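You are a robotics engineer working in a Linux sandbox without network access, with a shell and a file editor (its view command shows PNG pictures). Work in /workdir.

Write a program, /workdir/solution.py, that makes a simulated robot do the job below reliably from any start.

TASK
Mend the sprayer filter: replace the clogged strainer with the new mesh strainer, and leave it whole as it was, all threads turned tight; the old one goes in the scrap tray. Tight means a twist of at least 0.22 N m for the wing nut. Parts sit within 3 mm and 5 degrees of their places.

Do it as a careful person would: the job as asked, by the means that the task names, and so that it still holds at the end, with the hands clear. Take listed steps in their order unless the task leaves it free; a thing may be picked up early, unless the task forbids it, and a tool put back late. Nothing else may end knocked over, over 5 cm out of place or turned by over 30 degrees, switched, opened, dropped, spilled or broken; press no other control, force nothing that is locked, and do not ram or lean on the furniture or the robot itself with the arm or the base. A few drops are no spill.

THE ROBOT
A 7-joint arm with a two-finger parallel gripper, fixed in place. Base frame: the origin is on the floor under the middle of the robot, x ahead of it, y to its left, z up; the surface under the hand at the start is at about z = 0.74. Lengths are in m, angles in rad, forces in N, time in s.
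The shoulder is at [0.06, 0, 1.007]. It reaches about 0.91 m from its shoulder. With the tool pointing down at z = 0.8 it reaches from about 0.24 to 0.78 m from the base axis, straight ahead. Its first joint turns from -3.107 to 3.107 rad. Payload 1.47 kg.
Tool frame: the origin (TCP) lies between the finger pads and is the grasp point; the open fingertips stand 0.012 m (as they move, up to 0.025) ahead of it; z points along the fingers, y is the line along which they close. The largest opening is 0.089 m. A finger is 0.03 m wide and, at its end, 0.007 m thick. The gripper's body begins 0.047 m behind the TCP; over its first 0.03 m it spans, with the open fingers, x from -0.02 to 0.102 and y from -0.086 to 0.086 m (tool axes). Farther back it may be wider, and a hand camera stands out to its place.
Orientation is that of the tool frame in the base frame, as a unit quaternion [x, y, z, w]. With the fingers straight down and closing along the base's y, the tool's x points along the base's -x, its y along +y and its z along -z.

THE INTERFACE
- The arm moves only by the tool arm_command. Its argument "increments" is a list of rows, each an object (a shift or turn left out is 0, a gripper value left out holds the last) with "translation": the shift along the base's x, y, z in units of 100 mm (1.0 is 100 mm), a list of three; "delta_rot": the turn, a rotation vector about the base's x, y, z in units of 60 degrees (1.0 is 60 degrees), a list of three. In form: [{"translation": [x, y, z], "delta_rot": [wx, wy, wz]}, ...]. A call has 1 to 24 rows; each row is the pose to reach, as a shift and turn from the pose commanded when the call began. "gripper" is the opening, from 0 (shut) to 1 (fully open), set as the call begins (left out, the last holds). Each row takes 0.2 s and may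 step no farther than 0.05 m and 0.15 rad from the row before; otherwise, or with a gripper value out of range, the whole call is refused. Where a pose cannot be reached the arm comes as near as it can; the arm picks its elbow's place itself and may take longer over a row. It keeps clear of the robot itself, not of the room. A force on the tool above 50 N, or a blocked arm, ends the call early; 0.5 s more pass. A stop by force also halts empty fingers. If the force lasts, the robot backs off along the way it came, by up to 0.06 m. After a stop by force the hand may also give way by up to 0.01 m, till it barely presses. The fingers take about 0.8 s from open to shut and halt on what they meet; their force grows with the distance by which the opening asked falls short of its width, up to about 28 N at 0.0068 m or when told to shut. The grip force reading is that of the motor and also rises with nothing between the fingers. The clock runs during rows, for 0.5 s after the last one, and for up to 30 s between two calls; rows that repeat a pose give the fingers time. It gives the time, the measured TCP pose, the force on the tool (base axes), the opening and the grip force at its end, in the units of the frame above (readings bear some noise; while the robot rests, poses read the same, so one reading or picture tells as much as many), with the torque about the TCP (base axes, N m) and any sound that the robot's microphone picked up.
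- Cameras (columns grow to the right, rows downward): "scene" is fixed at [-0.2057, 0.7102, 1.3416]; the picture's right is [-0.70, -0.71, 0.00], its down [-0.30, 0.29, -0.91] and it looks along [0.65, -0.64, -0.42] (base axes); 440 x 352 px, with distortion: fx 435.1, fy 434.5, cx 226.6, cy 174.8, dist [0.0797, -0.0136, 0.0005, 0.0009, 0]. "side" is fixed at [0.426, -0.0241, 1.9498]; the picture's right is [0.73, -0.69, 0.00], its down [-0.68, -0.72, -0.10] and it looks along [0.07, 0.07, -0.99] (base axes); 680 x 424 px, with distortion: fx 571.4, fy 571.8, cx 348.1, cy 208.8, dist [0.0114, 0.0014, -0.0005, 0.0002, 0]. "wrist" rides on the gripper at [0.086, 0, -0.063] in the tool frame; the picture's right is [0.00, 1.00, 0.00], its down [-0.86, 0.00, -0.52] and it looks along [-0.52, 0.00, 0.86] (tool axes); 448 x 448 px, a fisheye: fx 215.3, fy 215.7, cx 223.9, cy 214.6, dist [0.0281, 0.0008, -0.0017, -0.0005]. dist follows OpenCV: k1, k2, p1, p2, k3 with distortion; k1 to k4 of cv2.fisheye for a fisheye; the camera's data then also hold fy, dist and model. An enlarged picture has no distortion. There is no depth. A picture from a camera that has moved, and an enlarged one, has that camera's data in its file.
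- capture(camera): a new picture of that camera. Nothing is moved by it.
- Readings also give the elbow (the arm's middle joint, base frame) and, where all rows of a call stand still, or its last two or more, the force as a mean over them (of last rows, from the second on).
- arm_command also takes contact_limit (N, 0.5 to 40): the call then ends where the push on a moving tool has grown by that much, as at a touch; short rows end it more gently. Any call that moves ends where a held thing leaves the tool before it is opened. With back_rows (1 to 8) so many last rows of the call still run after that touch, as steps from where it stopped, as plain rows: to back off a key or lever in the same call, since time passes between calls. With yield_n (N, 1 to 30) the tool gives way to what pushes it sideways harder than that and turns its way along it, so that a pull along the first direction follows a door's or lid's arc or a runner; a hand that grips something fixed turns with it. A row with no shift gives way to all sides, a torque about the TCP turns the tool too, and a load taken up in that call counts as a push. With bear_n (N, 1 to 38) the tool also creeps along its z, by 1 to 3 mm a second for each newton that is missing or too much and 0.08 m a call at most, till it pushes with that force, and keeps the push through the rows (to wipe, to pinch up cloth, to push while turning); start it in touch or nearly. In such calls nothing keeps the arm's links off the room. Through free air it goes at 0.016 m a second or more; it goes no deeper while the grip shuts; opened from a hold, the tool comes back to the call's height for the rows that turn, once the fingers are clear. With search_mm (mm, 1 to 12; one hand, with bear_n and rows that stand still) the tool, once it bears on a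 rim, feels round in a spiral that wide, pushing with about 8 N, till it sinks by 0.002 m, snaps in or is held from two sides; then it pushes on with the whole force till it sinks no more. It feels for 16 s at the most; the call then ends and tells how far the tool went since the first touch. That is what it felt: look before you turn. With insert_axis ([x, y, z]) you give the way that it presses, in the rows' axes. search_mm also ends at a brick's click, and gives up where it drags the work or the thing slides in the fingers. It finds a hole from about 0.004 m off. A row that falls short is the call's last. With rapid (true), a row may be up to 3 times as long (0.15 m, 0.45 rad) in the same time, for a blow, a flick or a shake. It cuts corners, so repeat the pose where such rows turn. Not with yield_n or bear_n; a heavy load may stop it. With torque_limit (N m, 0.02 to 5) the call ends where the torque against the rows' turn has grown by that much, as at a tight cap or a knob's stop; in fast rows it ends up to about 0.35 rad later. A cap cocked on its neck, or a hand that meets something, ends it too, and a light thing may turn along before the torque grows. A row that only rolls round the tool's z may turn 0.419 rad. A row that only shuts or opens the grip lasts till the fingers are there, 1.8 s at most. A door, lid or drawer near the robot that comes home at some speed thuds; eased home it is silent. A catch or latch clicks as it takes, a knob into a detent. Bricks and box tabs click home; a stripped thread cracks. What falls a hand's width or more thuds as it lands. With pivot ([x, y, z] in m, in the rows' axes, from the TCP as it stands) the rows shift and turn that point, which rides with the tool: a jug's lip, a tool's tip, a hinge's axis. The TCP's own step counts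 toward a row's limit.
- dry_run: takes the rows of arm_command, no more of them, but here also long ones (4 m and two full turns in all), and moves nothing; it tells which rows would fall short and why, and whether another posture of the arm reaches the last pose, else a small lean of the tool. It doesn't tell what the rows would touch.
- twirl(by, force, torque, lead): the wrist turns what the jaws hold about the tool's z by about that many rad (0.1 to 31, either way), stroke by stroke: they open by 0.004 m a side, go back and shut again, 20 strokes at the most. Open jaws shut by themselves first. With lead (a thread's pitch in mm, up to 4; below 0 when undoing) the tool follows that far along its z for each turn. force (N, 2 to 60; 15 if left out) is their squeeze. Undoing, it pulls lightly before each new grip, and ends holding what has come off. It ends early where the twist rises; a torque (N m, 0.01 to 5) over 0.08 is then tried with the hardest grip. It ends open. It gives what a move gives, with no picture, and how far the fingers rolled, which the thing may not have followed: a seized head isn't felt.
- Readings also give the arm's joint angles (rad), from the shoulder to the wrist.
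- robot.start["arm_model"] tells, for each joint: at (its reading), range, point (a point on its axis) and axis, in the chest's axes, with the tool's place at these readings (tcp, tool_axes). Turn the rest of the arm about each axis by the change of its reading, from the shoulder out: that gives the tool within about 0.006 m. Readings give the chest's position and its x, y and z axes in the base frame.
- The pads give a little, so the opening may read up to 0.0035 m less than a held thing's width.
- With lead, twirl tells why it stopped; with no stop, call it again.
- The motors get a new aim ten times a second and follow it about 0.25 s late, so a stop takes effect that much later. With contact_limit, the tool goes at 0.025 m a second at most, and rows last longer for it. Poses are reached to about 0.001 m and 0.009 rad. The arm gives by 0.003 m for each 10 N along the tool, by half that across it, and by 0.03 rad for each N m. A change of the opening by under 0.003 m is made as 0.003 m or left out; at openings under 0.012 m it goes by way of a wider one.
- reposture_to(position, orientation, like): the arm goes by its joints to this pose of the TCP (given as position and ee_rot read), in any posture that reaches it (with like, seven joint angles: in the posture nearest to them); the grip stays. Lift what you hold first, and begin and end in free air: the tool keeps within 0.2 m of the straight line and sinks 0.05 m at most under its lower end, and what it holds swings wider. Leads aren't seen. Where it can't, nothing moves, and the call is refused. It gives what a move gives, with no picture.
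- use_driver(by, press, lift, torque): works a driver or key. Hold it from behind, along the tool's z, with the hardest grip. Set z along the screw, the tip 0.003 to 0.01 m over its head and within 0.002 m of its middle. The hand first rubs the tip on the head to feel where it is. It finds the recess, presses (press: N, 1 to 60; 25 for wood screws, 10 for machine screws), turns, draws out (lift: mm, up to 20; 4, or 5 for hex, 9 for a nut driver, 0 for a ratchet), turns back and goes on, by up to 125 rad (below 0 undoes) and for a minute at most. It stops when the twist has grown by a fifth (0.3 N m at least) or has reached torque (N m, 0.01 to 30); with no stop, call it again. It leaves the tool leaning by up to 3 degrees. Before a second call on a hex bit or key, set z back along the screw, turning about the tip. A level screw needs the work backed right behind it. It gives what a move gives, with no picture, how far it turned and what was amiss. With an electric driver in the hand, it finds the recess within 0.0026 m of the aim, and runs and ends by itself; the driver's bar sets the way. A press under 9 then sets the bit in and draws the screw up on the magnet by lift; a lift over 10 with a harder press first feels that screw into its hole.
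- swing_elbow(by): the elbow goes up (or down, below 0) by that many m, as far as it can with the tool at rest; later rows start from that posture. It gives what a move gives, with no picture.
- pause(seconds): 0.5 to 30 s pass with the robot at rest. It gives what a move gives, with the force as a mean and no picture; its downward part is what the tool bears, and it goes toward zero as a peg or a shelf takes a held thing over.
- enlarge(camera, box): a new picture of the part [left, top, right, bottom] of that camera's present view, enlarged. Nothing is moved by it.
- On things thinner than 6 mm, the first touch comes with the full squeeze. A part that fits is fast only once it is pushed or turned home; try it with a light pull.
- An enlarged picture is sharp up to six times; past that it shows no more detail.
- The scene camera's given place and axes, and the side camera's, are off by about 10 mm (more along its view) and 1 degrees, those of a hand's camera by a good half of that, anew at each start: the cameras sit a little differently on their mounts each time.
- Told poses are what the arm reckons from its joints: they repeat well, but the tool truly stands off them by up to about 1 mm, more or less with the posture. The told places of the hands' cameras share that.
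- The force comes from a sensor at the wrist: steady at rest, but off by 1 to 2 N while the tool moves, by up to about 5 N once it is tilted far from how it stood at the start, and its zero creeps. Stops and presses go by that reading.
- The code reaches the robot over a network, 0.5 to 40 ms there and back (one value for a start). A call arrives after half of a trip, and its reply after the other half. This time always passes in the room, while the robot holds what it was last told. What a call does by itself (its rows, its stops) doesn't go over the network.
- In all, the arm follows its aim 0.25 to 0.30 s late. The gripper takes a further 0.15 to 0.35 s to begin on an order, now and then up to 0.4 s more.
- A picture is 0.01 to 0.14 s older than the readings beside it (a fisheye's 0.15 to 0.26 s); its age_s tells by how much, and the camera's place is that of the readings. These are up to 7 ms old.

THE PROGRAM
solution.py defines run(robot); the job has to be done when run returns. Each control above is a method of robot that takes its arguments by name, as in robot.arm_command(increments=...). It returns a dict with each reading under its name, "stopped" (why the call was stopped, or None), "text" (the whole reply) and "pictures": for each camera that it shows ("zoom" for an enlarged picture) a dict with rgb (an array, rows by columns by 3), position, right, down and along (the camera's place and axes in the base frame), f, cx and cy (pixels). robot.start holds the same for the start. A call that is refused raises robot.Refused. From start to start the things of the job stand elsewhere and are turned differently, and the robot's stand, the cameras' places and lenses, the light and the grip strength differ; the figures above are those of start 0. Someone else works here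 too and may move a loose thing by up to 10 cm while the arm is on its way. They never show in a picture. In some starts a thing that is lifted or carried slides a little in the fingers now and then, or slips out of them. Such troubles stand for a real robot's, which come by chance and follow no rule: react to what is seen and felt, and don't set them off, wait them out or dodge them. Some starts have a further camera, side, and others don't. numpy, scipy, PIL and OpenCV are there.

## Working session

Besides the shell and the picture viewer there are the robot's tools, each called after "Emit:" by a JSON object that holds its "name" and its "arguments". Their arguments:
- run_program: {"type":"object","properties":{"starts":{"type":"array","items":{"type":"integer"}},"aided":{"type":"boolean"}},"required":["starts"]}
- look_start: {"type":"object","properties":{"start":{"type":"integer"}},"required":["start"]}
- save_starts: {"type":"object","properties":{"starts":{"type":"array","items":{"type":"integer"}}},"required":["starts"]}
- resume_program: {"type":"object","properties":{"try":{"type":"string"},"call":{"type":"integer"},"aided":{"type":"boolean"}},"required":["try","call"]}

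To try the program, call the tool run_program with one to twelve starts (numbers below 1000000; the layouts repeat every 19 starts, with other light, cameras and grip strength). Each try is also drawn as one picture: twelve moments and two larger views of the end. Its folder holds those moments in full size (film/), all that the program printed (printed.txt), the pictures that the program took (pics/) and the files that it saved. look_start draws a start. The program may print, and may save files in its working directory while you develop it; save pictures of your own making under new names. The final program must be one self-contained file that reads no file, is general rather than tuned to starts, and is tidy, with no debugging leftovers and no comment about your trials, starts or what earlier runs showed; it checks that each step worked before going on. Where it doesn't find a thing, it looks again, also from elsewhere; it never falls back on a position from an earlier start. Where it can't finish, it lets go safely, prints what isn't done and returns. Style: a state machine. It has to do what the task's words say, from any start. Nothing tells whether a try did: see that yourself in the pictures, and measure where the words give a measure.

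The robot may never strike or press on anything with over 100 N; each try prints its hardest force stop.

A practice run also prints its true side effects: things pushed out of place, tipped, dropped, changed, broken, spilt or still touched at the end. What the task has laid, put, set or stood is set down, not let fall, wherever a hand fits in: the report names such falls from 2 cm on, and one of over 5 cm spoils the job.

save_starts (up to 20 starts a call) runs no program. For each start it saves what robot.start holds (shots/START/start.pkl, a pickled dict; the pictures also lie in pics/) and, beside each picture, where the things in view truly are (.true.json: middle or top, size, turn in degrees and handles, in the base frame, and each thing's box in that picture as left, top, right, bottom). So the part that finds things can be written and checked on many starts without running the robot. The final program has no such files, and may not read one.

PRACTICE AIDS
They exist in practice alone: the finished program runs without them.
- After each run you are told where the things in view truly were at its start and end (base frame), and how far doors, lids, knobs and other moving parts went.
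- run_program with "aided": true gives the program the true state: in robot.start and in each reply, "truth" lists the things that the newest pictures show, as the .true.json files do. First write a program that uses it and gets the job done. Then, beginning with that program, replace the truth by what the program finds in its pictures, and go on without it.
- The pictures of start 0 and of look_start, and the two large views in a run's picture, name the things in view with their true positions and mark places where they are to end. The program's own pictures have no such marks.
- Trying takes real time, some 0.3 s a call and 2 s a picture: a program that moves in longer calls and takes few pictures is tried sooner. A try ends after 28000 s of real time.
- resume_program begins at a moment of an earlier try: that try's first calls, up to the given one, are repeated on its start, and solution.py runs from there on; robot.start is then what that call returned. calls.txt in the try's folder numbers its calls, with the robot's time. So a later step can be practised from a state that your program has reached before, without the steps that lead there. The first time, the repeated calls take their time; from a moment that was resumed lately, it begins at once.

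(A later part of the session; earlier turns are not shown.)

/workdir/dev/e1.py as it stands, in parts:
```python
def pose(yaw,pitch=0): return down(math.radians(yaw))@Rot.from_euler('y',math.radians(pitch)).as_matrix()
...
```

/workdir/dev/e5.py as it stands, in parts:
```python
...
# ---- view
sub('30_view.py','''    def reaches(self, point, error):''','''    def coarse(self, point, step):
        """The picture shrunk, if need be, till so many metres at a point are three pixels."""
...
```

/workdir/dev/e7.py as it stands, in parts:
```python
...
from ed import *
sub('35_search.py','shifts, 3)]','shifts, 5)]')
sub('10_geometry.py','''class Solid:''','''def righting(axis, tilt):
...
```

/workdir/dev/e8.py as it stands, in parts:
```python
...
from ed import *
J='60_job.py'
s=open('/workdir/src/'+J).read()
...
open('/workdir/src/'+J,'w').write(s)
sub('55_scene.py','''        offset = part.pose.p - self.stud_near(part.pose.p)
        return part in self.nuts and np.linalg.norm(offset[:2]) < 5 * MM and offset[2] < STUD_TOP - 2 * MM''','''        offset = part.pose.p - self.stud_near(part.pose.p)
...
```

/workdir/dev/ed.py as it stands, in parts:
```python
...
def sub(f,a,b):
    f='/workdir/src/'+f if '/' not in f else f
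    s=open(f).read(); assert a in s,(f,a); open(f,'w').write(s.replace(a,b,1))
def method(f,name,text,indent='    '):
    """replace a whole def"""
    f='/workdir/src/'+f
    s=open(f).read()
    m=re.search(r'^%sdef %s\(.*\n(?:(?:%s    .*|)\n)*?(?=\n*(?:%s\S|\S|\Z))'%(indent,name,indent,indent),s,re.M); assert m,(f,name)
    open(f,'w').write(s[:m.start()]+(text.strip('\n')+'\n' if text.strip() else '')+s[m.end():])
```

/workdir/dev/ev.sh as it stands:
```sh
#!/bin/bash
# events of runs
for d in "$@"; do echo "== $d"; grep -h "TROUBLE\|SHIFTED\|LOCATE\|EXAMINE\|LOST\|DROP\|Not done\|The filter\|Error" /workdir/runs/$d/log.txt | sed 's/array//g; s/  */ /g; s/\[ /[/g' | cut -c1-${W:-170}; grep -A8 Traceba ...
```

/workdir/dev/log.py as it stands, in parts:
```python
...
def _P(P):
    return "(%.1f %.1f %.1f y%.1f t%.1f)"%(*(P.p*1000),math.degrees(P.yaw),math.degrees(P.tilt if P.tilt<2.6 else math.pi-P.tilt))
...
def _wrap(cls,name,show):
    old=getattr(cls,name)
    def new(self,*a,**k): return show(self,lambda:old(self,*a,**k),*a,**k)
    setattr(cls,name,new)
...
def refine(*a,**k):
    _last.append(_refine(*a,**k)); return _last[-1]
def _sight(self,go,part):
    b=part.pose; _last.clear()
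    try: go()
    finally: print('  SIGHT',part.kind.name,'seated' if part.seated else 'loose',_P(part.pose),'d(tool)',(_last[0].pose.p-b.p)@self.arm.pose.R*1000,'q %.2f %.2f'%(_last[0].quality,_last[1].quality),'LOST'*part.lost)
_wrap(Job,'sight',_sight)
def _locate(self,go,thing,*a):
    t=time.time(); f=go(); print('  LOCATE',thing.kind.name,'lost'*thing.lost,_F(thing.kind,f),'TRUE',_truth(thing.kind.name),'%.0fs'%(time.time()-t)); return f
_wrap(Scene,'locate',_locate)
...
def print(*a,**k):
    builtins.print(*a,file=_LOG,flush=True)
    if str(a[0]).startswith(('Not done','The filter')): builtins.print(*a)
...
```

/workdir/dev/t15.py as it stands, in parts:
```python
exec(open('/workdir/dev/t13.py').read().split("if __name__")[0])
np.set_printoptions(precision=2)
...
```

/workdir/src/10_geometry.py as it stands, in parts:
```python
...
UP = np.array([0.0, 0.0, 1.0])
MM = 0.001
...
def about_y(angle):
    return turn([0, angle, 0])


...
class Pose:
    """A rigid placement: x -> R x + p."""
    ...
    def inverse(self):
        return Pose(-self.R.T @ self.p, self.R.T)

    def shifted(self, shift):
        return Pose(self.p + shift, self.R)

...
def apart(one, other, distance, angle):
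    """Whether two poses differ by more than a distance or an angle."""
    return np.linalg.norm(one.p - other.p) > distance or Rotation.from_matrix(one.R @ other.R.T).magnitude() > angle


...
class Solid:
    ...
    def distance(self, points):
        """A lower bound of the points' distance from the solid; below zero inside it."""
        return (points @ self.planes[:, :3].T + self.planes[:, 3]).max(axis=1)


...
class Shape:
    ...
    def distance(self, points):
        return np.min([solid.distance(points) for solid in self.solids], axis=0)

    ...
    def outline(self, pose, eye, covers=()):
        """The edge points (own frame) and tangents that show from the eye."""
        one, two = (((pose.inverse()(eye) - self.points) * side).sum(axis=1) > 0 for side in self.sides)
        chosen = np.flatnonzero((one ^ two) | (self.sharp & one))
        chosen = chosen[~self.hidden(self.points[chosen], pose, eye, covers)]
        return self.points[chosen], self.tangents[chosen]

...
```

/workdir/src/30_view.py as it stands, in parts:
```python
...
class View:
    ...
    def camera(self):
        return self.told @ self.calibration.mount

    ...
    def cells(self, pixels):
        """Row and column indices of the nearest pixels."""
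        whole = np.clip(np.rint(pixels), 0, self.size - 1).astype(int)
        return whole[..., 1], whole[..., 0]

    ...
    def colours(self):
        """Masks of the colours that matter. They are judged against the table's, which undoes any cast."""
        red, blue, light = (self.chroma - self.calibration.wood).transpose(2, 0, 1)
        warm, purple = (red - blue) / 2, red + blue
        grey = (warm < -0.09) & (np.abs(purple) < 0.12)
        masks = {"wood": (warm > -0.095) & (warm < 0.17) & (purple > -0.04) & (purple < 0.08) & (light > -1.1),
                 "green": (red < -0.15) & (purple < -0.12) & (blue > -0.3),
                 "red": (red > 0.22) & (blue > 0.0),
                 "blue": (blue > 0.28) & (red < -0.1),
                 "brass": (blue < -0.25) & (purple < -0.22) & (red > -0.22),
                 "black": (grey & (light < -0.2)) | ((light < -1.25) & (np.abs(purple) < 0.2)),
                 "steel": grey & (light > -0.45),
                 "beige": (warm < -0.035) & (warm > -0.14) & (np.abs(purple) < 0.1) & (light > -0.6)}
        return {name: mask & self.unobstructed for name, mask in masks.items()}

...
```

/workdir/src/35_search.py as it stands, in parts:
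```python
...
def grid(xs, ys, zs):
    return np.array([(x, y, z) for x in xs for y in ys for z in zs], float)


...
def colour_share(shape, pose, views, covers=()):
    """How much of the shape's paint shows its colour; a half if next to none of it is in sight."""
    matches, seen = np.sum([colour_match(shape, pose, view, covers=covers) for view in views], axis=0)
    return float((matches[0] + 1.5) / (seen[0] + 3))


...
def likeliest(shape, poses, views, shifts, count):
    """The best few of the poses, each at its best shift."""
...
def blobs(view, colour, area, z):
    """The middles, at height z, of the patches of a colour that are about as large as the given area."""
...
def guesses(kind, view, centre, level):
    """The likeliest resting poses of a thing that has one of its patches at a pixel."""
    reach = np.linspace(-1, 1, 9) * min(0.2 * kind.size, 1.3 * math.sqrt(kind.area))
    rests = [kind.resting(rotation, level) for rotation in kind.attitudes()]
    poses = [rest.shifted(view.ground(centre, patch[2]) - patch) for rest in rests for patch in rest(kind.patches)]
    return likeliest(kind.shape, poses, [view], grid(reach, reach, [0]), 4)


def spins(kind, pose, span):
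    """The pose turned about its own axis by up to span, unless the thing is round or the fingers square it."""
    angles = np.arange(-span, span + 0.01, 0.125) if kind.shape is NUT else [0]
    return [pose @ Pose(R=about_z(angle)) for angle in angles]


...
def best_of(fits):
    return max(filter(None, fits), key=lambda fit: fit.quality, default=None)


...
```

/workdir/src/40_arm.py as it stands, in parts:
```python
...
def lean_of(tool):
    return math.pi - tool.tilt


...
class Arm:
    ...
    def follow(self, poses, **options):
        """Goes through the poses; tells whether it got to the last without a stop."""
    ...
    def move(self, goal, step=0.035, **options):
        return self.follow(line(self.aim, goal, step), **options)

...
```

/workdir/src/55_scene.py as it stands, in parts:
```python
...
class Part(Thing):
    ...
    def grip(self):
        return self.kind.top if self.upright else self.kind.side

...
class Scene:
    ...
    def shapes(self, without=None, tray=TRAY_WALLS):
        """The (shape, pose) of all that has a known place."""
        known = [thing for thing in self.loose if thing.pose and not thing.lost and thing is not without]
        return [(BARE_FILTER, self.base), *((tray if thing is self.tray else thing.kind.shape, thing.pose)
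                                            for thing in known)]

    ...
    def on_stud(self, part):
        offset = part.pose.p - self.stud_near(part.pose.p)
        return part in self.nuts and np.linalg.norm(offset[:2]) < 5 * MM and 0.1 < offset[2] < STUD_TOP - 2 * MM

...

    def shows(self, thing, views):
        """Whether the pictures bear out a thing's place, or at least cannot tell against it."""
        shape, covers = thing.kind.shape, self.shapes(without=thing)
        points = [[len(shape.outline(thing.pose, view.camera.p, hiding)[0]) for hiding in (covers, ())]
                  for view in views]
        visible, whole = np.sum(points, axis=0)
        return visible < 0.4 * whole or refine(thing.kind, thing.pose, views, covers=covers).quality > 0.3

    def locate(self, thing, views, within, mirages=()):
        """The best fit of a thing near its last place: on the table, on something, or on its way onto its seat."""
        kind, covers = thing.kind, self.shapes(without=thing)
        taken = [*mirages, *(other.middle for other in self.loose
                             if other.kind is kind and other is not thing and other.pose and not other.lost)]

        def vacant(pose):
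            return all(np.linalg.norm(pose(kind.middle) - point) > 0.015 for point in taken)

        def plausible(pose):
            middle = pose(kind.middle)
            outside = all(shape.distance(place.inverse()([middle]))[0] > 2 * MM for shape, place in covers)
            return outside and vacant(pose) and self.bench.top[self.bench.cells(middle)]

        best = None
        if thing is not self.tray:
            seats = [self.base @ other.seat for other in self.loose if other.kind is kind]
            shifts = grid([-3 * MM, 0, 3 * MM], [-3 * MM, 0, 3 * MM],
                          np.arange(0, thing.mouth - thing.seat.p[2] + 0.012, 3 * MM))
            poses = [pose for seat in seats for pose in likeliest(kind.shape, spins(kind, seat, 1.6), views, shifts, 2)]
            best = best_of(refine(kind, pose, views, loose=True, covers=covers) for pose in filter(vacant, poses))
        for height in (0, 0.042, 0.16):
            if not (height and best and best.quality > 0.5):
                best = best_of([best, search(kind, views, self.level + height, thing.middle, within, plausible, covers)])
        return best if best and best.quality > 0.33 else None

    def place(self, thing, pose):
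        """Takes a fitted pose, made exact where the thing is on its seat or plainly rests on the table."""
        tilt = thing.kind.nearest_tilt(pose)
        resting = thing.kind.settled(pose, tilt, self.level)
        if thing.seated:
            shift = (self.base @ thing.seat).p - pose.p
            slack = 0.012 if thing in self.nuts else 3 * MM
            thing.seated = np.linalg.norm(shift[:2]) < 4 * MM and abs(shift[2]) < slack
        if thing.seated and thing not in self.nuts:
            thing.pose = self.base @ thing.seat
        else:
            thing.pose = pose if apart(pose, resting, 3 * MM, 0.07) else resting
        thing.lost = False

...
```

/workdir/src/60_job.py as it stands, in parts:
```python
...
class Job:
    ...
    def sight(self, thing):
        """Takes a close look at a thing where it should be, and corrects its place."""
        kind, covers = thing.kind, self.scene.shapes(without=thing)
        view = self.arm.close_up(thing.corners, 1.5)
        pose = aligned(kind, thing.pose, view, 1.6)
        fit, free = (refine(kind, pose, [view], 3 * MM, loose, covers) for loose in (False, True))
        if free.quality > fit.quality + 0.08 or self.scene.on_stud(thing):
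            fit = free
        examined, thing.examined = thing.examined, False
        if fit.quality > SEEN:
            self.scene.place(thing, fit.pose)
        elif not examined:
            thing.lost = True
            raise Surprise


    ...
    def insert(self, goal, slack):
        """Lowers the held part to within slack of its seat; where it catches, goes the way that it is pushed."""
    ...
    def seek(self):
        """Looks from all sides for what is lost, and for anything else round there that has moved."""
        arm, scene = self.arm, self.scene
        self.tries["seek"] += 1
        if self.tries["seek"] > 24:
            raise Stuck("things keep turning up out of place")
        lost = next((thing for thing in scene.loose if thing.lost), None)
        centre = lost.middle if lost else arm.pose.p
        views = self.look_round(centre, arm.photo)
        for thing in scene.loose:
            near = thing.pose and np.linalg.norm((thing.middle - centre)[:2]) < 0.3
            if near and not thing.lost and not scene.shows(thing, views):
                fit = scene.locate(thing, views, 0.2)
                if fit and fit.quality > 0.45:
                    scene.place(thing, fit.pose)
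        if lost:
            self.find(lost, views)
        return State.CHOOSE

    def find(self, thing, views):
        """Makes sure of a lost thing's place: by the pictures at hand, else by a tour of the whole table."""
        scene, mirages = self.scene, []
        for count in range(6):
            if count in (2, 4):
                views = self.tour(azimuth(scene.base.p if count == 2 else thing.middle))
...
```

```bash
cd /workdir && cat > dev/e9.py <<'E'
import sys; sys.path.insert(0,'/workdir/dev')
from ed import *
sub('30_view.py','''"beige": (warm < -0.035) & (warm > -0.14) & (np.abs(purple) < 0.1) & (light > -0.6)}''','''"beige": (warm < -0.035) & (warm > -0.2) & (purple < -0.02) & (purple > -0.14) & (light > -0.7)}''')
method('35_search.py','rated','''
def share_in_sight(shape, pose, views, covers):
    """How much of a shape's outline is not behind the covers."""
    visible, whole = (sum(len(shape.outline(pose, view.camera.p, hiding)[0]) for view in views) for hiding in (covers, ()))
    return visible / max(whole, 1)


def rated(fit, shape, views, covers=()):
    """The fit with a quality that also counts its colour, and how much of it there is to be seen."""
    colour = min(1.0, 0.2 + colour_share(shape, fit.pose, views, covers) / 0.7)
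    fit.quality = fit.support * colour * min(1.0, 2 * share_in_sight(shape, fit.pose, views, covers))
    return fit
''','')
method('35_search.py','search','''
def search(kind, views, level, near, within, plausible=lambda middle: True, covers=()):
    """The best fit of a thing resting at a level with a plausible middle; the nearest patches are tried first."""
    patches = [(np.linalg.norm((point - near)[:2]), point, view, centre) for view in views
               for point, centre in blobs(view, kind.colour, kind.area, level + kind.patches[:, 2].mean())]
    patches = sorted((patch for patch in patches if patch[0] < within and plausible(patch[1])), key=lambda patch: patch[0])
    best = None
    for _, _, view, centre in patches[:20]:
        fits = [refine(kind, pose, views, covers=covers) for pose in guesses(kind, view, centre, level)]
        best = best_of([best, *(fit for fit in fits if plausible(fit.pose(kind.middle)))])
        if best and best.quality > 0.5:
            break
    return best if best and best.quality > 0.33 else None
''','')
S='55_scene.py'
method(S,'shows','''
    def shows(self, thing, views):
        """Whether the pictures bear out a thing's place, or at least cannot tell against it."""
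        covers = self.shapes(without=thing)
        hidden = share_in_sight(thing.kind.shape, thing.pose, views, covers) < 0.5
        return hidden or refine(thing.kind, thing.pose, views, covers=covers).quality > 0.3
''')
method(S,'locate','''
    def locate(self, thing, views, within, mirages=()):
        """The best fit of a thing near its last place: on the table, on something, or on its way onto its seat."""
        kind, covers = thing.kind, self.shapes(without=thing)
        taken = [*mirages, *(other.middle for other in self.loose
                             if other.kind is kind and other is not thing and other.pose and not other.lost)]

        def vacant(point):
            return all(np.linalg.norm(point - other) > 0.015 for other in taken)

        def plausible(point):
            outside = all(shape.distance(pose.inverse()([point]))[0] > 0 for shape, pose in covers)
            return outside and vacant(point) and self.bench.top[self.bench.cells(point)]

        best = None
        if thing is not self.tray:
            steps = np.array([-3, 0, 3]) * MM
            shifts = grid(steps, steps, np.arange(0, thing.mouth - thing.seat.p[2] + 0.012, 3 * MM))
            seats = [self.base @ other.seat for other in self.loose if other.kind is kind]
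            poses = [pose for seat in seats for pose in likeliest(kind.shape, spins(kind, seat, 1.6), views, shifts, 2)]
            fits = [refine(kind, pose, views, loose=True, covers=covers) for pose in poses]
            best = best_of(fit for fit in fits if vacant(fit.pose(kind.middle)))
        for level in self.level + np.array([0, 0.042, 0.16]):
            if best is None or best.quality < 0.5:
                best = best_of([best, search(kind, views, level, thing.middle, within, plausible, covers)])
        return best if best and best.quality > 0.33 else None
''')
sub(S,'''        if thing.seated and thing not in self.nuts:
            thing.pose = self.base @ thing.seat
        else:
            thing.pose = pose if apart(pose, resting, 3 * MM, 0.07) else resting''','''        if thing.seated and thing not in self.nuts:
            thing.pose = self.base @ thing.seat
        else:
            thing.pose = resting if thing is self.tray or not apart(pose, resting, 3 * MM, 0.07) else pose''')
J='60_job.py'
sub(J,'''        fit, free = (refine(kind, pose, [view], 3 * MM, loose, covers) for loose in (False, True))
        if free.quality > fit.quality + 0.08 or self.scene.on_stud(thing):
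            fit = free
''','''        fit, free = (refine(kind, pose, [view], 3 * MM, loose, covers) for loose in (False, True))
        if self.scene.on_stud(thing) or (free.quality > fit.quality + 0.1 and thing is not self.scene.tray):
            fit = free
''')
sub(J,'''        for thing in scene.loose:
            near = thing.pose and np.linalg.norm((thing.middle - centre)[:2]) < 0.3
            if near and not thing.lost and not scene.shows(thing, views):
                fit = scene.locate(thing, views, 0.2)
                if fit and fit.quality > 0.45:
                    scene.place(thing, fit.pose)
        if lost:
            self.find(lost, views)
''','''        if lost:
            self.find(lost, views)
        for thing in scene.loose:
            near = thing.pose and np.linalg.norm((thing.middle - centre)[:2]) < 0.3
            if near and thing is not lost and not scene.shows(thing, views):
                fit = scene.locate(thing, views, 0.2)
                if fit and fit.quality > 0.5:
                    scene.place(thing, fit.pose)
''')
sub('/workdir/dev/log.py',"'lost'*thing.lost","'lost'*bool(thing.lost)")
sub('/workdir/dev/log.py',"'LOST'*part.lost","'LOST'*bool(part.lost)")
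E
python3 dev/e9.py
cat > dev/drop.py <<'E'
# practice only: lets parts fall on purpose
_rng=np.random.default_rng()
_JOB=[None]; _plan={'left':None,'n':collections.Counter()}
DROP_KINDS=None; DROP_CHANCE=0.5; DROP_MAX=2; DROP_TILT=0.0; DROP_RANGE=(0.02,0.2)
def _lift(self,go,*a):
    _JOB[0]=self; k=self.part
    _plan['left']=None
    if (DROP_KINDS is None or k.kind.name in DROP_KINDS) and _plan['n'][k]<DROP_MAX and _rng.random()<DROP_CHANCE and lean_of(self.arm.pose)<0.3:
        _plan['left']=_rng.uniform(*DROP_RANGE)
    return go()
_wrap(Job,'lift',_lift)
def _follow(self,go,poses,**options):
    if not self.load or _plan['left'] is None or 'contact_limit' in options or not poses: return go()
    last=self.aim
    for i,p in enumerate(poses):
        _plan['left']-=np.linalg.norm(p.p-last.p); last=p
        if _plan['left']<0: break
    else: return go()
    _plan['left']=None; job=_JOB[0]; _plan['n'][job.part]+=1
    self.follow(poses[:i+1],**options)
    here=self.aim
    if DROP_TILT and not np.linalg.norm((here.p-job.scene.base.p)[:2])<0.09 and (here@job.hold).p[2]>0.78:
        self.move(here@Pose(R=about_y(_rng.uniform(0.5,1)*DROP_TILT)))
    print('  DROP',job.part.kind.name,_P(self.pose@job.hold),'#%d'%self.robot.n)
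    self.grip(self.width+0.012); self.move(here.shifted(0.03*UP)); self.grip(0)
    raise Slipped
_wrap(Arm,'follow',_follow)
E
dev/build.sh src/*.py dev/log.py dev/drop.py
```

```text
1977 solution.py
```

Emit:
{"name": "run_program", "arguments": {"starts": [4,12,13,14], "aided": true}}

```text
start 4: the program ran to its end; ended at 1068 s after 630 calls; force stops 0; side effects: sf strainer on the floor; picture: runs/025_start4/film.png
truly, at the start (base frame, m): mesh strainer middle [0.443, -0.03, 0.754], turned 2.0 degrees; filter housing middle [0.47, 0.12, 0.84], turned -90.0 degrees; clamp bar middle [0.47, 0.12, 0.9], turned -90.0 degrees; wing nut middle [0.47, 0.168, 0.919], turned -90.0 degrees; wing nut middle [0.47, 0.072, 0.919], turned -90.0 degrees; scrap tray top [0.508, 0.409, 0.744], turned -73.0 degrees
truly, at the end (base frame, m): mesh strainer middle [0.964, 0.302, 0.014], turned 77.0 degrees; strainer stopper middle [0.32, 0.359, 0.755], turned 72.0 degrees; filter housing middle [0.332, 0.162, 0.794], turned -150.0 degrees; clamp bar middle [0.368, 0.306, 0.746], turned -120.0 degrees; wing nut middle [0.603, 0.134, 0.749], turned 163.0 degrees; wing nut middle [0.601, 0.237, 0.753], turned 177.0 degrees; clogged strainer middle [0.508, 0.41, 0.782], turned -155.0 degrees; scrap tray top [0.508, 0.41, 0.744], turned -73.0 degrees; scrap tray middle [0.508, 0.41, 0.76], turned -73.0 degrees
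Not done, because things keep turning up out of place: the stopper is not in its place; the housing is not in its place; the clamp bar is not in its place; the wing nut is not in its place; the wing nut is not in its place; the wing nuts are not tightened.

start 12: the program ran to its end; ended at 733 s after 444 calls; force stops 0; side effects: none; picture: runs/025_start12/film.png
truly, at the start (base frame, m): mesh strainer middle [0.659, 0.175, 0.778], turned 136.0 degrees; filter housing middle [0.389, 0.417, 0.84], turned -45.0 degrees; clamp bar middle [0.389, 0.417, 0.9], turned -45.0 degrees; wing nut middle [0.355, 0.451, 0.919], turned -45.0 degrees; wing nut middle [0.423, 0.383, 0.919], turned -45.0 degrees; scrap tray top [0.15, 0.557, 0.744], turned -11.0 degrees; peg block middle [0.573, 0.219, 0.758], turned -37.0 degrees
truly, at the end (base frame, m): mesh strainer middle [0.388, 0.418, 0.832], turned -59.0 degrees; strainer stopper middle [0.399, 0.808, 0.753], turned -82.0 degrees; filter housing middle [0.502, 0.299, 0.794], turned 120.0 degrees; clamp bar middle [0.232, 0.368, 0.746], turned -60.0 degrees; wing nut middle [0.32, 0.289, 0.749], turned -18.0 degrees; wing nut middle [0.398, 0.246, 0.748], turned -122.0 degrees; clogged strainer middle [0.15, 0.556, 0.782], turned -85.0 degrees; scrap tray top [0.15, 0.557, 0.744], turned -11.0 degrees; peg block middle [0.573, 0.219, 0.758], turned -37.0 degrees
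Not done, because things keep turning up out of place: the stopper is not in its place; the housing is not in its place; the clamp bar is not in its place; the wing nut is not in its place; the wing nut is not in its place; the wing nuts are not tightened.

start 13: the program ran to its end; ended at 1862 s after 1125 calls; force stops 0; side effects: none; picture: runs/025_start13/film.png
truly, at the start (base frame, m): mesh strainer middle [0.367, 0.39, 0.778], turned 10.0 degrees; filter housing middle [0.354, 0.523, 0.84], turned -45.0 degrees; clamp bar middle [0.354, 0.523, 0.9], turned -45.0 degrees; wing nut middle [0.32, 0.557, 0.919], turned -45.0 degrees; wing nut middle [0.387, 0.489, 0.919], turned -45.0 degrees; scrap tray top [0.121, 0.612, 0.744], turned -18.0 degrees; scrap tray middle [0.121, 0.612, 0.76], turned -18.0 degrees
truly, at the end (base frame, m): mesh strainer middle [0.354, 0.523, 0.832], turned 143.0 degrees; filter housing middle [0.353, 0.523, 0.84], turned -57.0 degrees; clamp bar middle [0.354, 0.524, 0.9], turned -45.0 degrees; wing nut middle [0.32, 0.557, 0.919], turned -51.0 degrees; wing nut middle [0.387, 0.489, 0.919], turned 133.0 degrees; clogged strainer middle [0.12, 0.612, 0.782], turned 36.0 degrees; scrap tray top [0.121, 0.612, 0.744], turned -18.0 degrees; scrap tray middle [0.121, 0.612, 0.76], turned -18.0 degrees
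The filter is mended.

start 14: the program ran to its end; ended at 998 s after 505 calls; force stops 0; side effects: none; picture: runs/025_start14/film.png
truly, at the start (base frame, m): mesh strainer middle [0.439, -0.17, 0.778], turned -153.0 degrees; filter housing middle [0.52, 0.07, 0.84], turned -90.0 degrees; clamp bar middle [0.52, 0.07, 0.9], turned -90.0 degrees; wing nut middle [0.52, 0.118, 0.919], turned -90.0 degrees; wing nut middle [0.52, 0.022, 0.919], turned -90.0 degrees; scrap tray top [0.612, 0.338, 0.744], turned -68.0 degrees
truly, at the end (base frame, m): mesh strainer middle [0.439, -0.17, 0.778], turned -153.0 degrees; filter housing middle [0.4, -0.051, 0.794], turned -159.0 degrees; clamp bar middle [0.403, 0.078, 0.746], turned -101.0 degrees; wing nut middle [0.651, 0.148, 0.753], turned 160.0 degrees; wing nut middle [0.471, 0.255, 0.753], turned 26.0 degrees; clogged strainer middle [0.387, 0.236, 0.778], turned 166.0 degrees; scrap tray top [0.612, 0.338, 0.744], turned -68.0 degrees
Not done, because the stopper is nowhere to be seen: the clogged strainer is not in the tray; the mesh strainer is not in its place; the stopper is not in its place; the housing is not in its place; the clamp bar is not in its place; the wing nut is not in its place; the wing nut is not in its place; the wing nuts are not tightened.
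```

```bash
cd /workdir && ls src dev runs | head -100 && wc -l src/*.py && W=170 dev/ev.sh 025_start4 | tail -70
```

```text
dev:
a.png
base.py
build.sh
cal.pkl
cal2.pkl
drop.py
e1.py
e2.py
e3.py
e4.py
e5.py
e6.py
e7.py
e8.py
e9.py
ed.py
ev.sh
geo.py
log.py
mont.py
mount0.pkl
pic.py
s.png
show.sh
src_023
t1.py
t10.py
t11.py
t12.py
t13.py
t14.py
t15.py
t2.py
t3.py
t4.py
t5.py
t6.py
t7.py
t8.py
t9.py
w.png

runs:
002_start0
003_start0
004_start0
005_start0
006_start0
007_start0
008_start0
009_start0
010_start0
011_start0
012_start0
013_start0
014_start0
015_start0
015_start1
015_start16
015_start7
016_start0
016_start1
016_start2
016_start3
016_start4
016_start5
016_start6
016_start7
016_start8
016_start9
017_start9
018_start0
018_start1
018_start2
018_start3
018_start4
018_start5
018_start6
018_start7
018_start8
018_start9
019_start0
020_start0
021_start0
022_start0
022_start1
022_start2
023_start10
023_start11
023_start3
023_start5
023_start6
023_start7
023_start8
023_start9
024_start11
024_start3
024_start4
024_start6
   18 src/00_head.py
  197 src/10_geometry.py
   67 src/20_shapes.py
  224 src/30_view.py
  185 src/35_search.py
   35 src/37_kinds.py
  171 src/40_arm.py
   97 src/50_bench.py
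  269 src/55_scene.py
  582 src/60_job.py
 1845 total
== 025_start4
 DROP wing nut (583.7 163.8 946.0 y13.6 t0.2) #108
 TROUBLE PARK Slipped wing nut #111
 LOCATE wing nut lost (585.6 143.1 753.0 y10.8 t117.0) mid [587.7 132. 747.2] q 0.84 sup 0.84 TRUE [(([588., 132., 748.]), -170.0, 118), (([470., 72., 919.]), -90.0, 0)] 
 EXAMINE wing nut (585.7 142.9 753.9 y10.0 t120.0) mid [587.6 132.1 747.5] q 0.70 sup 0.70 TRUE [(([588., 132., 748.]), -170.0, 118), (([470., 72., 919.]), -90.0, 0)] 1s
 DROP stopper (540.4 146.5 942.2 y-67.8 t0.3) #251
 TROUBLE PARK Slipped stopper #254
 LOCATE stopper lost (578.8 200.3 748.0 y-40.0 t58.0) mid [572. 192.2 754.7] q 0.73 sup 0.78 TRUE [(([571., 192., 755.]), -175.0, 51)] 1s
 EXAMINE stopper (577.2 199.7 746.9 y-31.9 t51.7) mid [571.3 191.8 754.7] q 0.57 sup 0.57 TRUE [(([571., 192., 755.]), -175.0, 51)] 1s
 DROP mesh strainer (437.8 -69.2 805.8 y-177.9 t90.0) #304
 TROUBLE PARK Slipped mesh strainer #307
 LOCATE mesh strainer lost (399.4 -71.6 753.6 y-179.9 t90.0) mid [399.3 -33.6 753.6] q 0.78 sup 0.78 TRUE [(([399., -33., 754.]), 0.0, 90)] 1s
 EXAMINE mesh strainer (398.9 -71.7 753.2 y180.0 t89.8) mid [399. -33.7 753.3] q 0.62 sup 0.62 TRUE [(([399., -33., 754.]), 0.0, 90)] 1s
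 DROP mesh strainer (398.8 -71.8 864.2 y179.8 t90.1) #337
 TROUBLE PARK Slipped mesh strainer #340
 LOCATE mesh strainer lost (381.6 19.5 753.3 y1.5 t90.0) mid [382.6 -18.5 753.3] q 0.80 sup 0.80 TRUE [(([383., -19., 754.]), -179.0, 90)] 1s
 EXAMINE mesh strainer (383.9 -56.8 754.2 y-178.9 t90.7) mid [383.1 -18.8 753.8] q 0.64 sup 0.64 TRUE [(([383., -19., 754.]), -179.0, 90)] 1s
 SIGHT stopper loose (358.9 454.7 748.2 y-56.1 t58.0) d(tool) [-0.1 -1. -0.1] q 0.09 0.11 LOST
 TROUBLE PICK Surprise stopper #446
 LOCATE stopper lost (356.0 456.5 747.8 y-71.4 t58.0) mid [345.9 453.1 754.4] q 0.72 sup 0.77 TRUE [(([346., 453., 755.]), 174.0, 51)] 1s
 EXAMINE stopper (354.9 455.8 746.8 y-82.4 t51.4) mid [345.6 452.8 754.6] q 0.66 sup 0.66 TRUE [(([346., 453., 755.]), 174.0, 51)] 1s
 DROP stopper (387.2 -54.8 912.3 y43.9 t0.1) #495
 TROUBLE FIT Slipped stopper #498
 LOCATE stopper lost (469.9 118.4 851.9 y-89.9 t10.1) mid [470. 120.6 864.2] q 0.55 sup 0.76 TRUE [(([503., -10., 753.]), 2.0, 116)] 0s
 EXAMINE stopper (468.0 128.8 853.7 y20.8 t46.4) mid [470.7 120.1 862.3] q 0.54 sup 0.54 TRUE [(([503., -10., 753.]), 2.0, 116)] 1s
 SHIFTED stopper #527
 TROUBLE PARK Slipped stopper #528
 LOCATE stopper lost (509.0 -0.1 758.3 y-31.8 t117.0) mid [503.1 -9.5 752.7] q 0.74 sup 0.79 TRUE [(([503., -10., 753.]), 2.0, 116)] 2s
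 EXAMINE stopper (505.1 0.6 757.5 y-13.4 t115.5) mid [502.8 -10.4 752.1] q 0.67 sup 0.67 TRUE [(([503., -10., 753.]), 2.0, 116)] 1s
 LOCATE mesh strainer None TRUE [(([964., 302., 14.]), 77.0, 90)] 0s
 TROUBLE PICK Surprise stopper #588
 TROUBLE SEEK Surprise stopper #590
 TROUBLE SEEK Surprise stopper #592
 TROUBLE SEEK Surprise stopper #594
 TROUBLE SEEK Surprise stopper #596
 TROUBLE SEEK Surprise stopper #598
 TROUBLE SEEK Surprise stopper #600
 TROUBLE SEEK Surprise stopper #602
 TROUBLE SEEK Surprise stopper #604
 TROUBLE SEEK Surprise stopper #606
 TROUBLE SEEK Surprise stopper #608
 TROUBLE SEEK Surprise stopper #610
 TROUBLE SEEK Surprise stopper #612
 TROUBLE SEEK Surprise stopper #614
 TROUBLE SEEK Surprise stopper #616
 TROUBLE SEEK Surprise stopper #624
 TROUBLE SEEK Surprise stopper #626
 TROUBLE SEEK Surprise stopper #628
 TROUBLE SEEK Stuck things keep turning up out of place stopper #628
Not done, because things keep turning up out of place: the stopper is not in its place; the housing is not in its place; the clamp bar is not in its place; the wing nut i
```

```bash
cd /workdir && cat src/55_scene.py
```

```text
# ---------------------------------------------------------------- what is where

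TABLE = 0.74
CLEAR_OF_STUDS = STUD_TOP + 0.02
SLANT = 0.87
HEADINGS = np.arange(12) * math.pi / 6


class Thing:
    """Something loose. pose is its last known place in the base frame, and None while it is carried."""

    def __init__(self, kind):
        self.kind, self.pose = kind, None
        self.seated = self.lost = self.examined = False

    @property
    def middle(self):
        return self.pose(self.kind.middle)

    @property
    def corners(self):
        return self.pose(self.kind.shape.corners)


class Part(Thing):
    """A part of the filter: seat is its place in the filter's frame, mouth the height where it begins to go on."""

    def __init__(self, kind, seat, mouth, x=0, seated=True):
        super().__init__(kind)
        self.seat, self.mouth, self.seated = Pose([x * MM, 0, seat * MM]), mouth * MM, seated
        self.storey = self.seat.p[2] + kind.height

    @property
    def upright(self):
        return self.pose.tilt < 0.6

    @property
    def grip(self):
        return self.kind.top if self.upright else self.kind.side

    def hover(self, grasp):
        """The pose behind a grasp at which the fingertips just clear the part."""
        return grasp @ Pose(UP * (grasp.inverse()(self.corners)[:, 2].min() - 0.045))

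    def top_grasps(self):
        period = math.pi if self.seated else self.kind.period or math.pi / 8
        return [self.pose @ Pose(UP * self.kind.top.along, about_z(angle) @ FINGERS_DOWN)
                for angle in np.arange(0, 2 * math.pi - 1e-6, period)]

    def side_grasps(self, pitch):
        """Tool poses across a part that lies or is on its head. A pitched tool points toward its foot."""
        kind, grip = self.kind, self.kind.side
        heights = self.corners[:, 2]
        pad = np.array([-0.015 if pitch else 0, 0, fingertip(grip.width)])
        anywhere = kind.height > 0.05 and not pitch
        stations = np.linspace(0.2, 0.8, 5) * kind.height if anywhere else [grip.along]
        tools = []
        for pose in [self.pose, *[self.pose @ kind.reversal] * kind.reversible]:
            heading = pose.yaw if kind is CLAMP_BAR else math.atan2(-pose.R[1, 2], -pose.R[0, 2])
            headings = HEADINGS if pose.tilt > 2.8 else [heading] if pitch else [heading, heading + math.pi]
            for point in pose(np.outer(stations, UP)):
                point[2] = max(point[2] - grip.depth, heights.max() - 0.043, heights.min() + 2 * MM)
                tools += [tool_pose(point, heading, pitch) @ Pose([0, aside, 0] - pad)
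                          for heading in headings for aside in ([0, -6 * MM, 6 * MM] if anywhere else [0])]
        return tools

    def hold_in(self, grasp):
        """Its pose in the tool frame once the fingers have shut on it."""
        hold = grasp.inverse() @ self.pose
        if self.kind.reversible and hold.R[2, 2] > 0:
            hold = hold @ self.kind.reversal
        return hold.shifted(hold(self.kind.middle) * [0, -1, 0])


def stance_for(kind, hold, width):
    """The tool's rotation that brings a held part as near to upright as the table lets the hand."""
    hand = np.vstack([hand_points(width, True), hand_points(width + 0.014)])
    corners = hold(kind.shape.corners)
    tilts = [*np.linspace(0, kind.steady, 4), *kind.tilts[1:]]
    stances = [righting(FINGERS_DOWN @ hold.R[:, 2], tilt) @ FINGERS_DOWN for tilt in tilts]
    stances = [stance for stance in stances if lean_of(Pose(R=stance)) < 1.06]
    return max(stances, key=lambda stance: min((hand @ stance[2]).min() - (corners @ stance[2]).min(), 1.2 * MM))


class Scene:
    """The places of the filter, the tray and the parts, and the choice of grips and spots among them.

    balked holds tool poses at or from which the hand met something unforeseen.
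    """

    def __init__(self):
        self.base = self.bench = None
        self.tray = Thing(SCRAP_TRAY)
        self.nuts = [Part(WING_NUT, 166, 182.5, x) for x in (-STUD, STUD)]
        self.stack = [*self.nuts, Part(CLAMP_BAR, 154, 182.5), Part(FILTER_HOUSING, 46, 54),
                      Part(STRAINER_STOPPER, 122, 130)]
        self.old, self.new = Part(CLOGGED_STRAINER, 54, 101), Part(MESH_STRAINER, 54, 101, seated=False)
        self.assembly = [self.new, *self.stack[::-1]]
        self.loose = [*self.stack, self.old, self.new, self.tray]
        self.balked = []

    @property
    def level(self):
        return self.base.p[2]

    def place_filter(self, base):
        """Takes the filter's pose with its x axis to the right of the way from the shoulder."""
        across = azimuth(base.p) - math.pi / 2
        self.base = Pose(base.p, about_z(across + wrap(base.yaw - across, math.pi)))
        for part in self.loose:
            if part.seated:
                part.pose = self.base @ part.seat

    def shapes(self, without=None, tray=TRAY_WALLS):
        """The (shape, pose) of all that has a known place."""
        known = [thing for thing in self.loose if thing.pose and not thing.lost and thing is not without]
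        return [(BARE_FILTER, self.base), *((tray if thing is self.tray else thing.kind.shape, thing.pose)
                                            for thing in known)]

    def on_filter(self, part):
        return bool((np.abs(self.base.inverse()(part.middle)[:2]) < [0.07, 0.04]).all())

    def stud_near(self, point):
        return self.base([math.copysign(STUD * MM, self.base.inverse()(point)[0]), 0, 0])

    def on_stud(self, part):
        offset = part.pose.p - self.stud_near(part.pose.p)
        return part in self.nuts and np.linalg.norm(offset[:2]) < 5 * MM and 0.1 < offset[2] < STUD_TOP - 2 * MM

    @property
    def scrapped(self):
        if not self.old.pose or self.old.lost:
            return False
        inside = self.tray.pose.inverse()(self.old.middle)
        return bool((np.abs(inside) < [0.075, 0.055, 0.05]).all())

    # ---- finding things again

    def shows(self, thing, views):
        """Whether the pictures bear out a thing's place, or at least cannot tell against it."""
        covers = self.shapes(without=thing)
        hidden = share_in_sight(thing.kind.shape, thing.pose, views, covers) < 0.5
        return hidden or refine(thing.kind, thing.pose, views, covers=covers).quality > 0.3

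    def locate(self, thing, views, within, mirages=()):
        """The best fit of a thing near its last place: on the table, on something, or on its way onto its seat."""
        kind, covers = thing.kind, self.shapes(without=thing)
        taken = [*mirages, *(other.middle for other in self.loose
                             if other.kind is kind and other is not thing and other.pose and not other.lost)]

        def vacant(point):
            return all(np.linalg.norm(point - other) > 0.015 for other in taken)

        def plausible(point):
            outside = all(shape.distance(pose.inverse()([point]))[0] > 0 for shape, pose in covers)
            return outside and vacant(point) and self.bench.top[self.bench.cells(point)]

        best = None
        if thing is not self.tray:
            steps = np.array([-3, 0, 3]) * MM
            shifts = grid(steps, steps, np.arange(0, thing.mouth - thing.seat.p[2] + 0.012, 3 * MM))
            seats = [self.base @ other.seat for other in self.loose if other.kind is kind]
            poses = [pose for seat in seats for pose in likeliest(kind.shape, spins(kind, seat, 1.6), views, shifts, 2)]
            fits = [refine(kind, pose, views, loose=True, covers=covers) for pose in poses]
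            best = best_of(fit for fit in fits if vacant(fit.pose(kind.middle)))
        for level in self.level + np.array([0, 0.042, 0.16]):
            if best is None or best.quality < 0.5:
                best = best_of([best, search(kind, views, level, thing.middle, within, plausible, covers)])
        return best if best and best.quality > 0.33 else None

    def place(self, thing, pose):
        """Takes a fitted pose, made exact where the thing is on its seat or plainly rests on the table."""
        tilt = thing.kind.nearest_tilt(pose)
        resting = thing.kind.settled(pose, tilt, self.level)
        if thing.seated:
            shift = (self.base @ thing.seat).p - pose.p
            slack = 0.012 if thing in self.nuts else 3 * MM
            thing.seated = np.linalg.norm(shift[:2]) < 4 * MM and abs(shift[2]) < slack
        if thing.seated and thing not in self.nuts:
            thing.pose = self.base @ thing.seat
        else:
            thing.pose = resting if thing is self.tray or not apart(pose, resting, 3 * MM, 0.07) else pose
        thing.lost = False

    # ---- choosing grips and spots

    def route(self, start, goal, points):
        return self.bench.route(self.bench.relief(self.shapes()), start, goal, points)

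    def room(self, relief, part, tool):
        """How much room the open hand has at a grasp and behind it; little or none where it cannot go."""
        hover = part.hover(tool)
        points = hand_points(part.grip.opening, lean_of(tool) > 0.3)
        room = self.bench.clearance(relief, np.vstack([tool(points), hover(points)]))
        reached = in_reach(tool) and in_reach(hover.shifted(0.08 * UP * (lean_of(tool) > 0.3)), 0)
        balked = sum(not apart(hover, other, 5 * MM, 0.2) for other in self.balked)
        return min(room, 0.024) - 0.02 * balked - (not reached)

    def slanted_grasps(self, relief, part, room):
        """The grasps, with so much room, from which a lying part can be turned toward upright."""
        tools = [] if part.kind is CLAMP_BAR else part.side_grasps(SLANT)
        return [tool for tool in tools if self.room(relief, part, tool) >= room]

    def grasp(self, part, to_stand):
        """The roomiest tool pose for taking a part; a lying one is taken aslant if it is to stand and can be."""
        relief = self.bench.relief([] if part.seated else self.shapes(without=part))
        if part.upright:
            tools = part.top_grasps()
        else:
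            tools = to_stand and self.slanted_grasps(relief, part, 0.005) or part.side_grasps(0)

        def merit(tool):
            askew = part.upright and abs(wrap(tool.yaw - part.pose.yaw, math.pi)) > 0.1
            off_middle = np.linalg.norm((tool.p - part.middle)[:2])
            return self.room(relief, part, tool) - 0.002 * abs(swing_of(tool)) - 0.008 * askew - 0.15 * off_middle

        return max(tools, key=merit)

    def landings(self, relief, kind, hold, width, stances, spots, costs):
        """Tool poses in reach that put a held part on one of the spots, the best first."""
        for other in self.balked:
            costs = costs + 0.5 * np.maximum(0.06 - np.linalg.norm((spots - other.p)[:, :2], axis=1), 0)
        options = []
        for stance in stances:
            lean = lean_of(Pose(R=stance))
            points = np.vstack([hand_points(width + 0.022, lean > 0.3), hold(kind.shape.points[::6])])
            for heading in HEADINGS:
                tool = kind.resting(about_z(heading) @ stance @ hold.R, 0) @ hold.inverse()
                room = self.bench.clearance(relief, spots[:, None] + tool(points))
                swings = wrap(tool.yaw - np.arctan2(*(spots - SHOULDER).T[1::-1]))
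                merits = np.minimum(room, 0.036) - costs - 0.002 * np.abs(swings) - 0.2 * lean
                options += [(merit, tool, spot) for merit, spot in zip(merits, spots)]
        options.sort(key=lambda option: -option[0])
        tools = (tool.shifted(spot) for _, tool, spot in options)
        return (tool for tool in tools if in_reach(tool) and in_reach(tool.shifted(0.06 * UP), 0))

    def parking(self, part, hold, width):
        """Where to put a part on the bare table: near the filter, off the edges and away from the other parts.

        One that cannot be stood up from this hold is laid where the hand can come at it aslant.
        """
        bench, kind = self.bench, part.kind
        spots = np.dstack([bench.spots, np.full(bench.bare.shape, self.level)])[::3, ::3]
        inland, distances = bench.inland[::3, ::3], np.linalg.norm(spots - self.base.p, axis=2)
        chosen = bench.bare[::3, ::3] & (inland > 0.05) & (np.abs(radius_of(spots) - 0.47) < 0.17) & (distances < 0.42)
        spots, costs = spots[chosen], (0.04 * distances + 0.1 * np.maximum(0.15 - inland, 0))[chosen]
        for other in [*self.stack, self.new]:
            if other.pose and not other.seated:
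                gaps = np.linalg.norm((spots - other.middle)[:, :2], axis=1) - kind.size / 2
                costs += 0.4 * np.maximum((0.075 if other is self.new else 0.05) - gaps, 0)
        relief = bench.relief(self.shapes(tray=TRAY))
        laid = copy.copy(part)
        for tool in self.landings(relief, kind, hold, width, [stance_for(kind, hold, width)], spots, costs):
            laid.pose = tool @ hold
            stands = laid.pose.tilt < kind.steady + 0.1 or kind is CLAMP_BAR
            if in_reach(tool.shifted(Bench.HEADROOM * UP), 0) and (stands or self.slanted_grasps(relief, laid, 0.016)):
                return tool
        return None

    def scrapping(self, hold, width):
        """Where to put the old strainer in the tray: in its middle, or as near to that as the arm reaches."""
        inner = grid(range(-54, 55, 9), range(-32, 33, 8), [4]) * MM
        costs = 0.2 * np.linalg.norm(inner[:, :2], axis=1)
        kind = self.old.kind
        held = Pose(R=FINGERS_DOWN @ hold.R)
        level = righting(held.R[:, 2], kind.nearest_tilt(held)) @ FINGERS_DOWN
        stances = [about_y(-lean) @ level for lean in (0, 0.06, 0.12, 0.18)]
        relief = self.bench.relief(self.shapes())
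        return next(self.landings(relief, kind, hold, width, stances, self.tray.pose(inner), costs), None)
```

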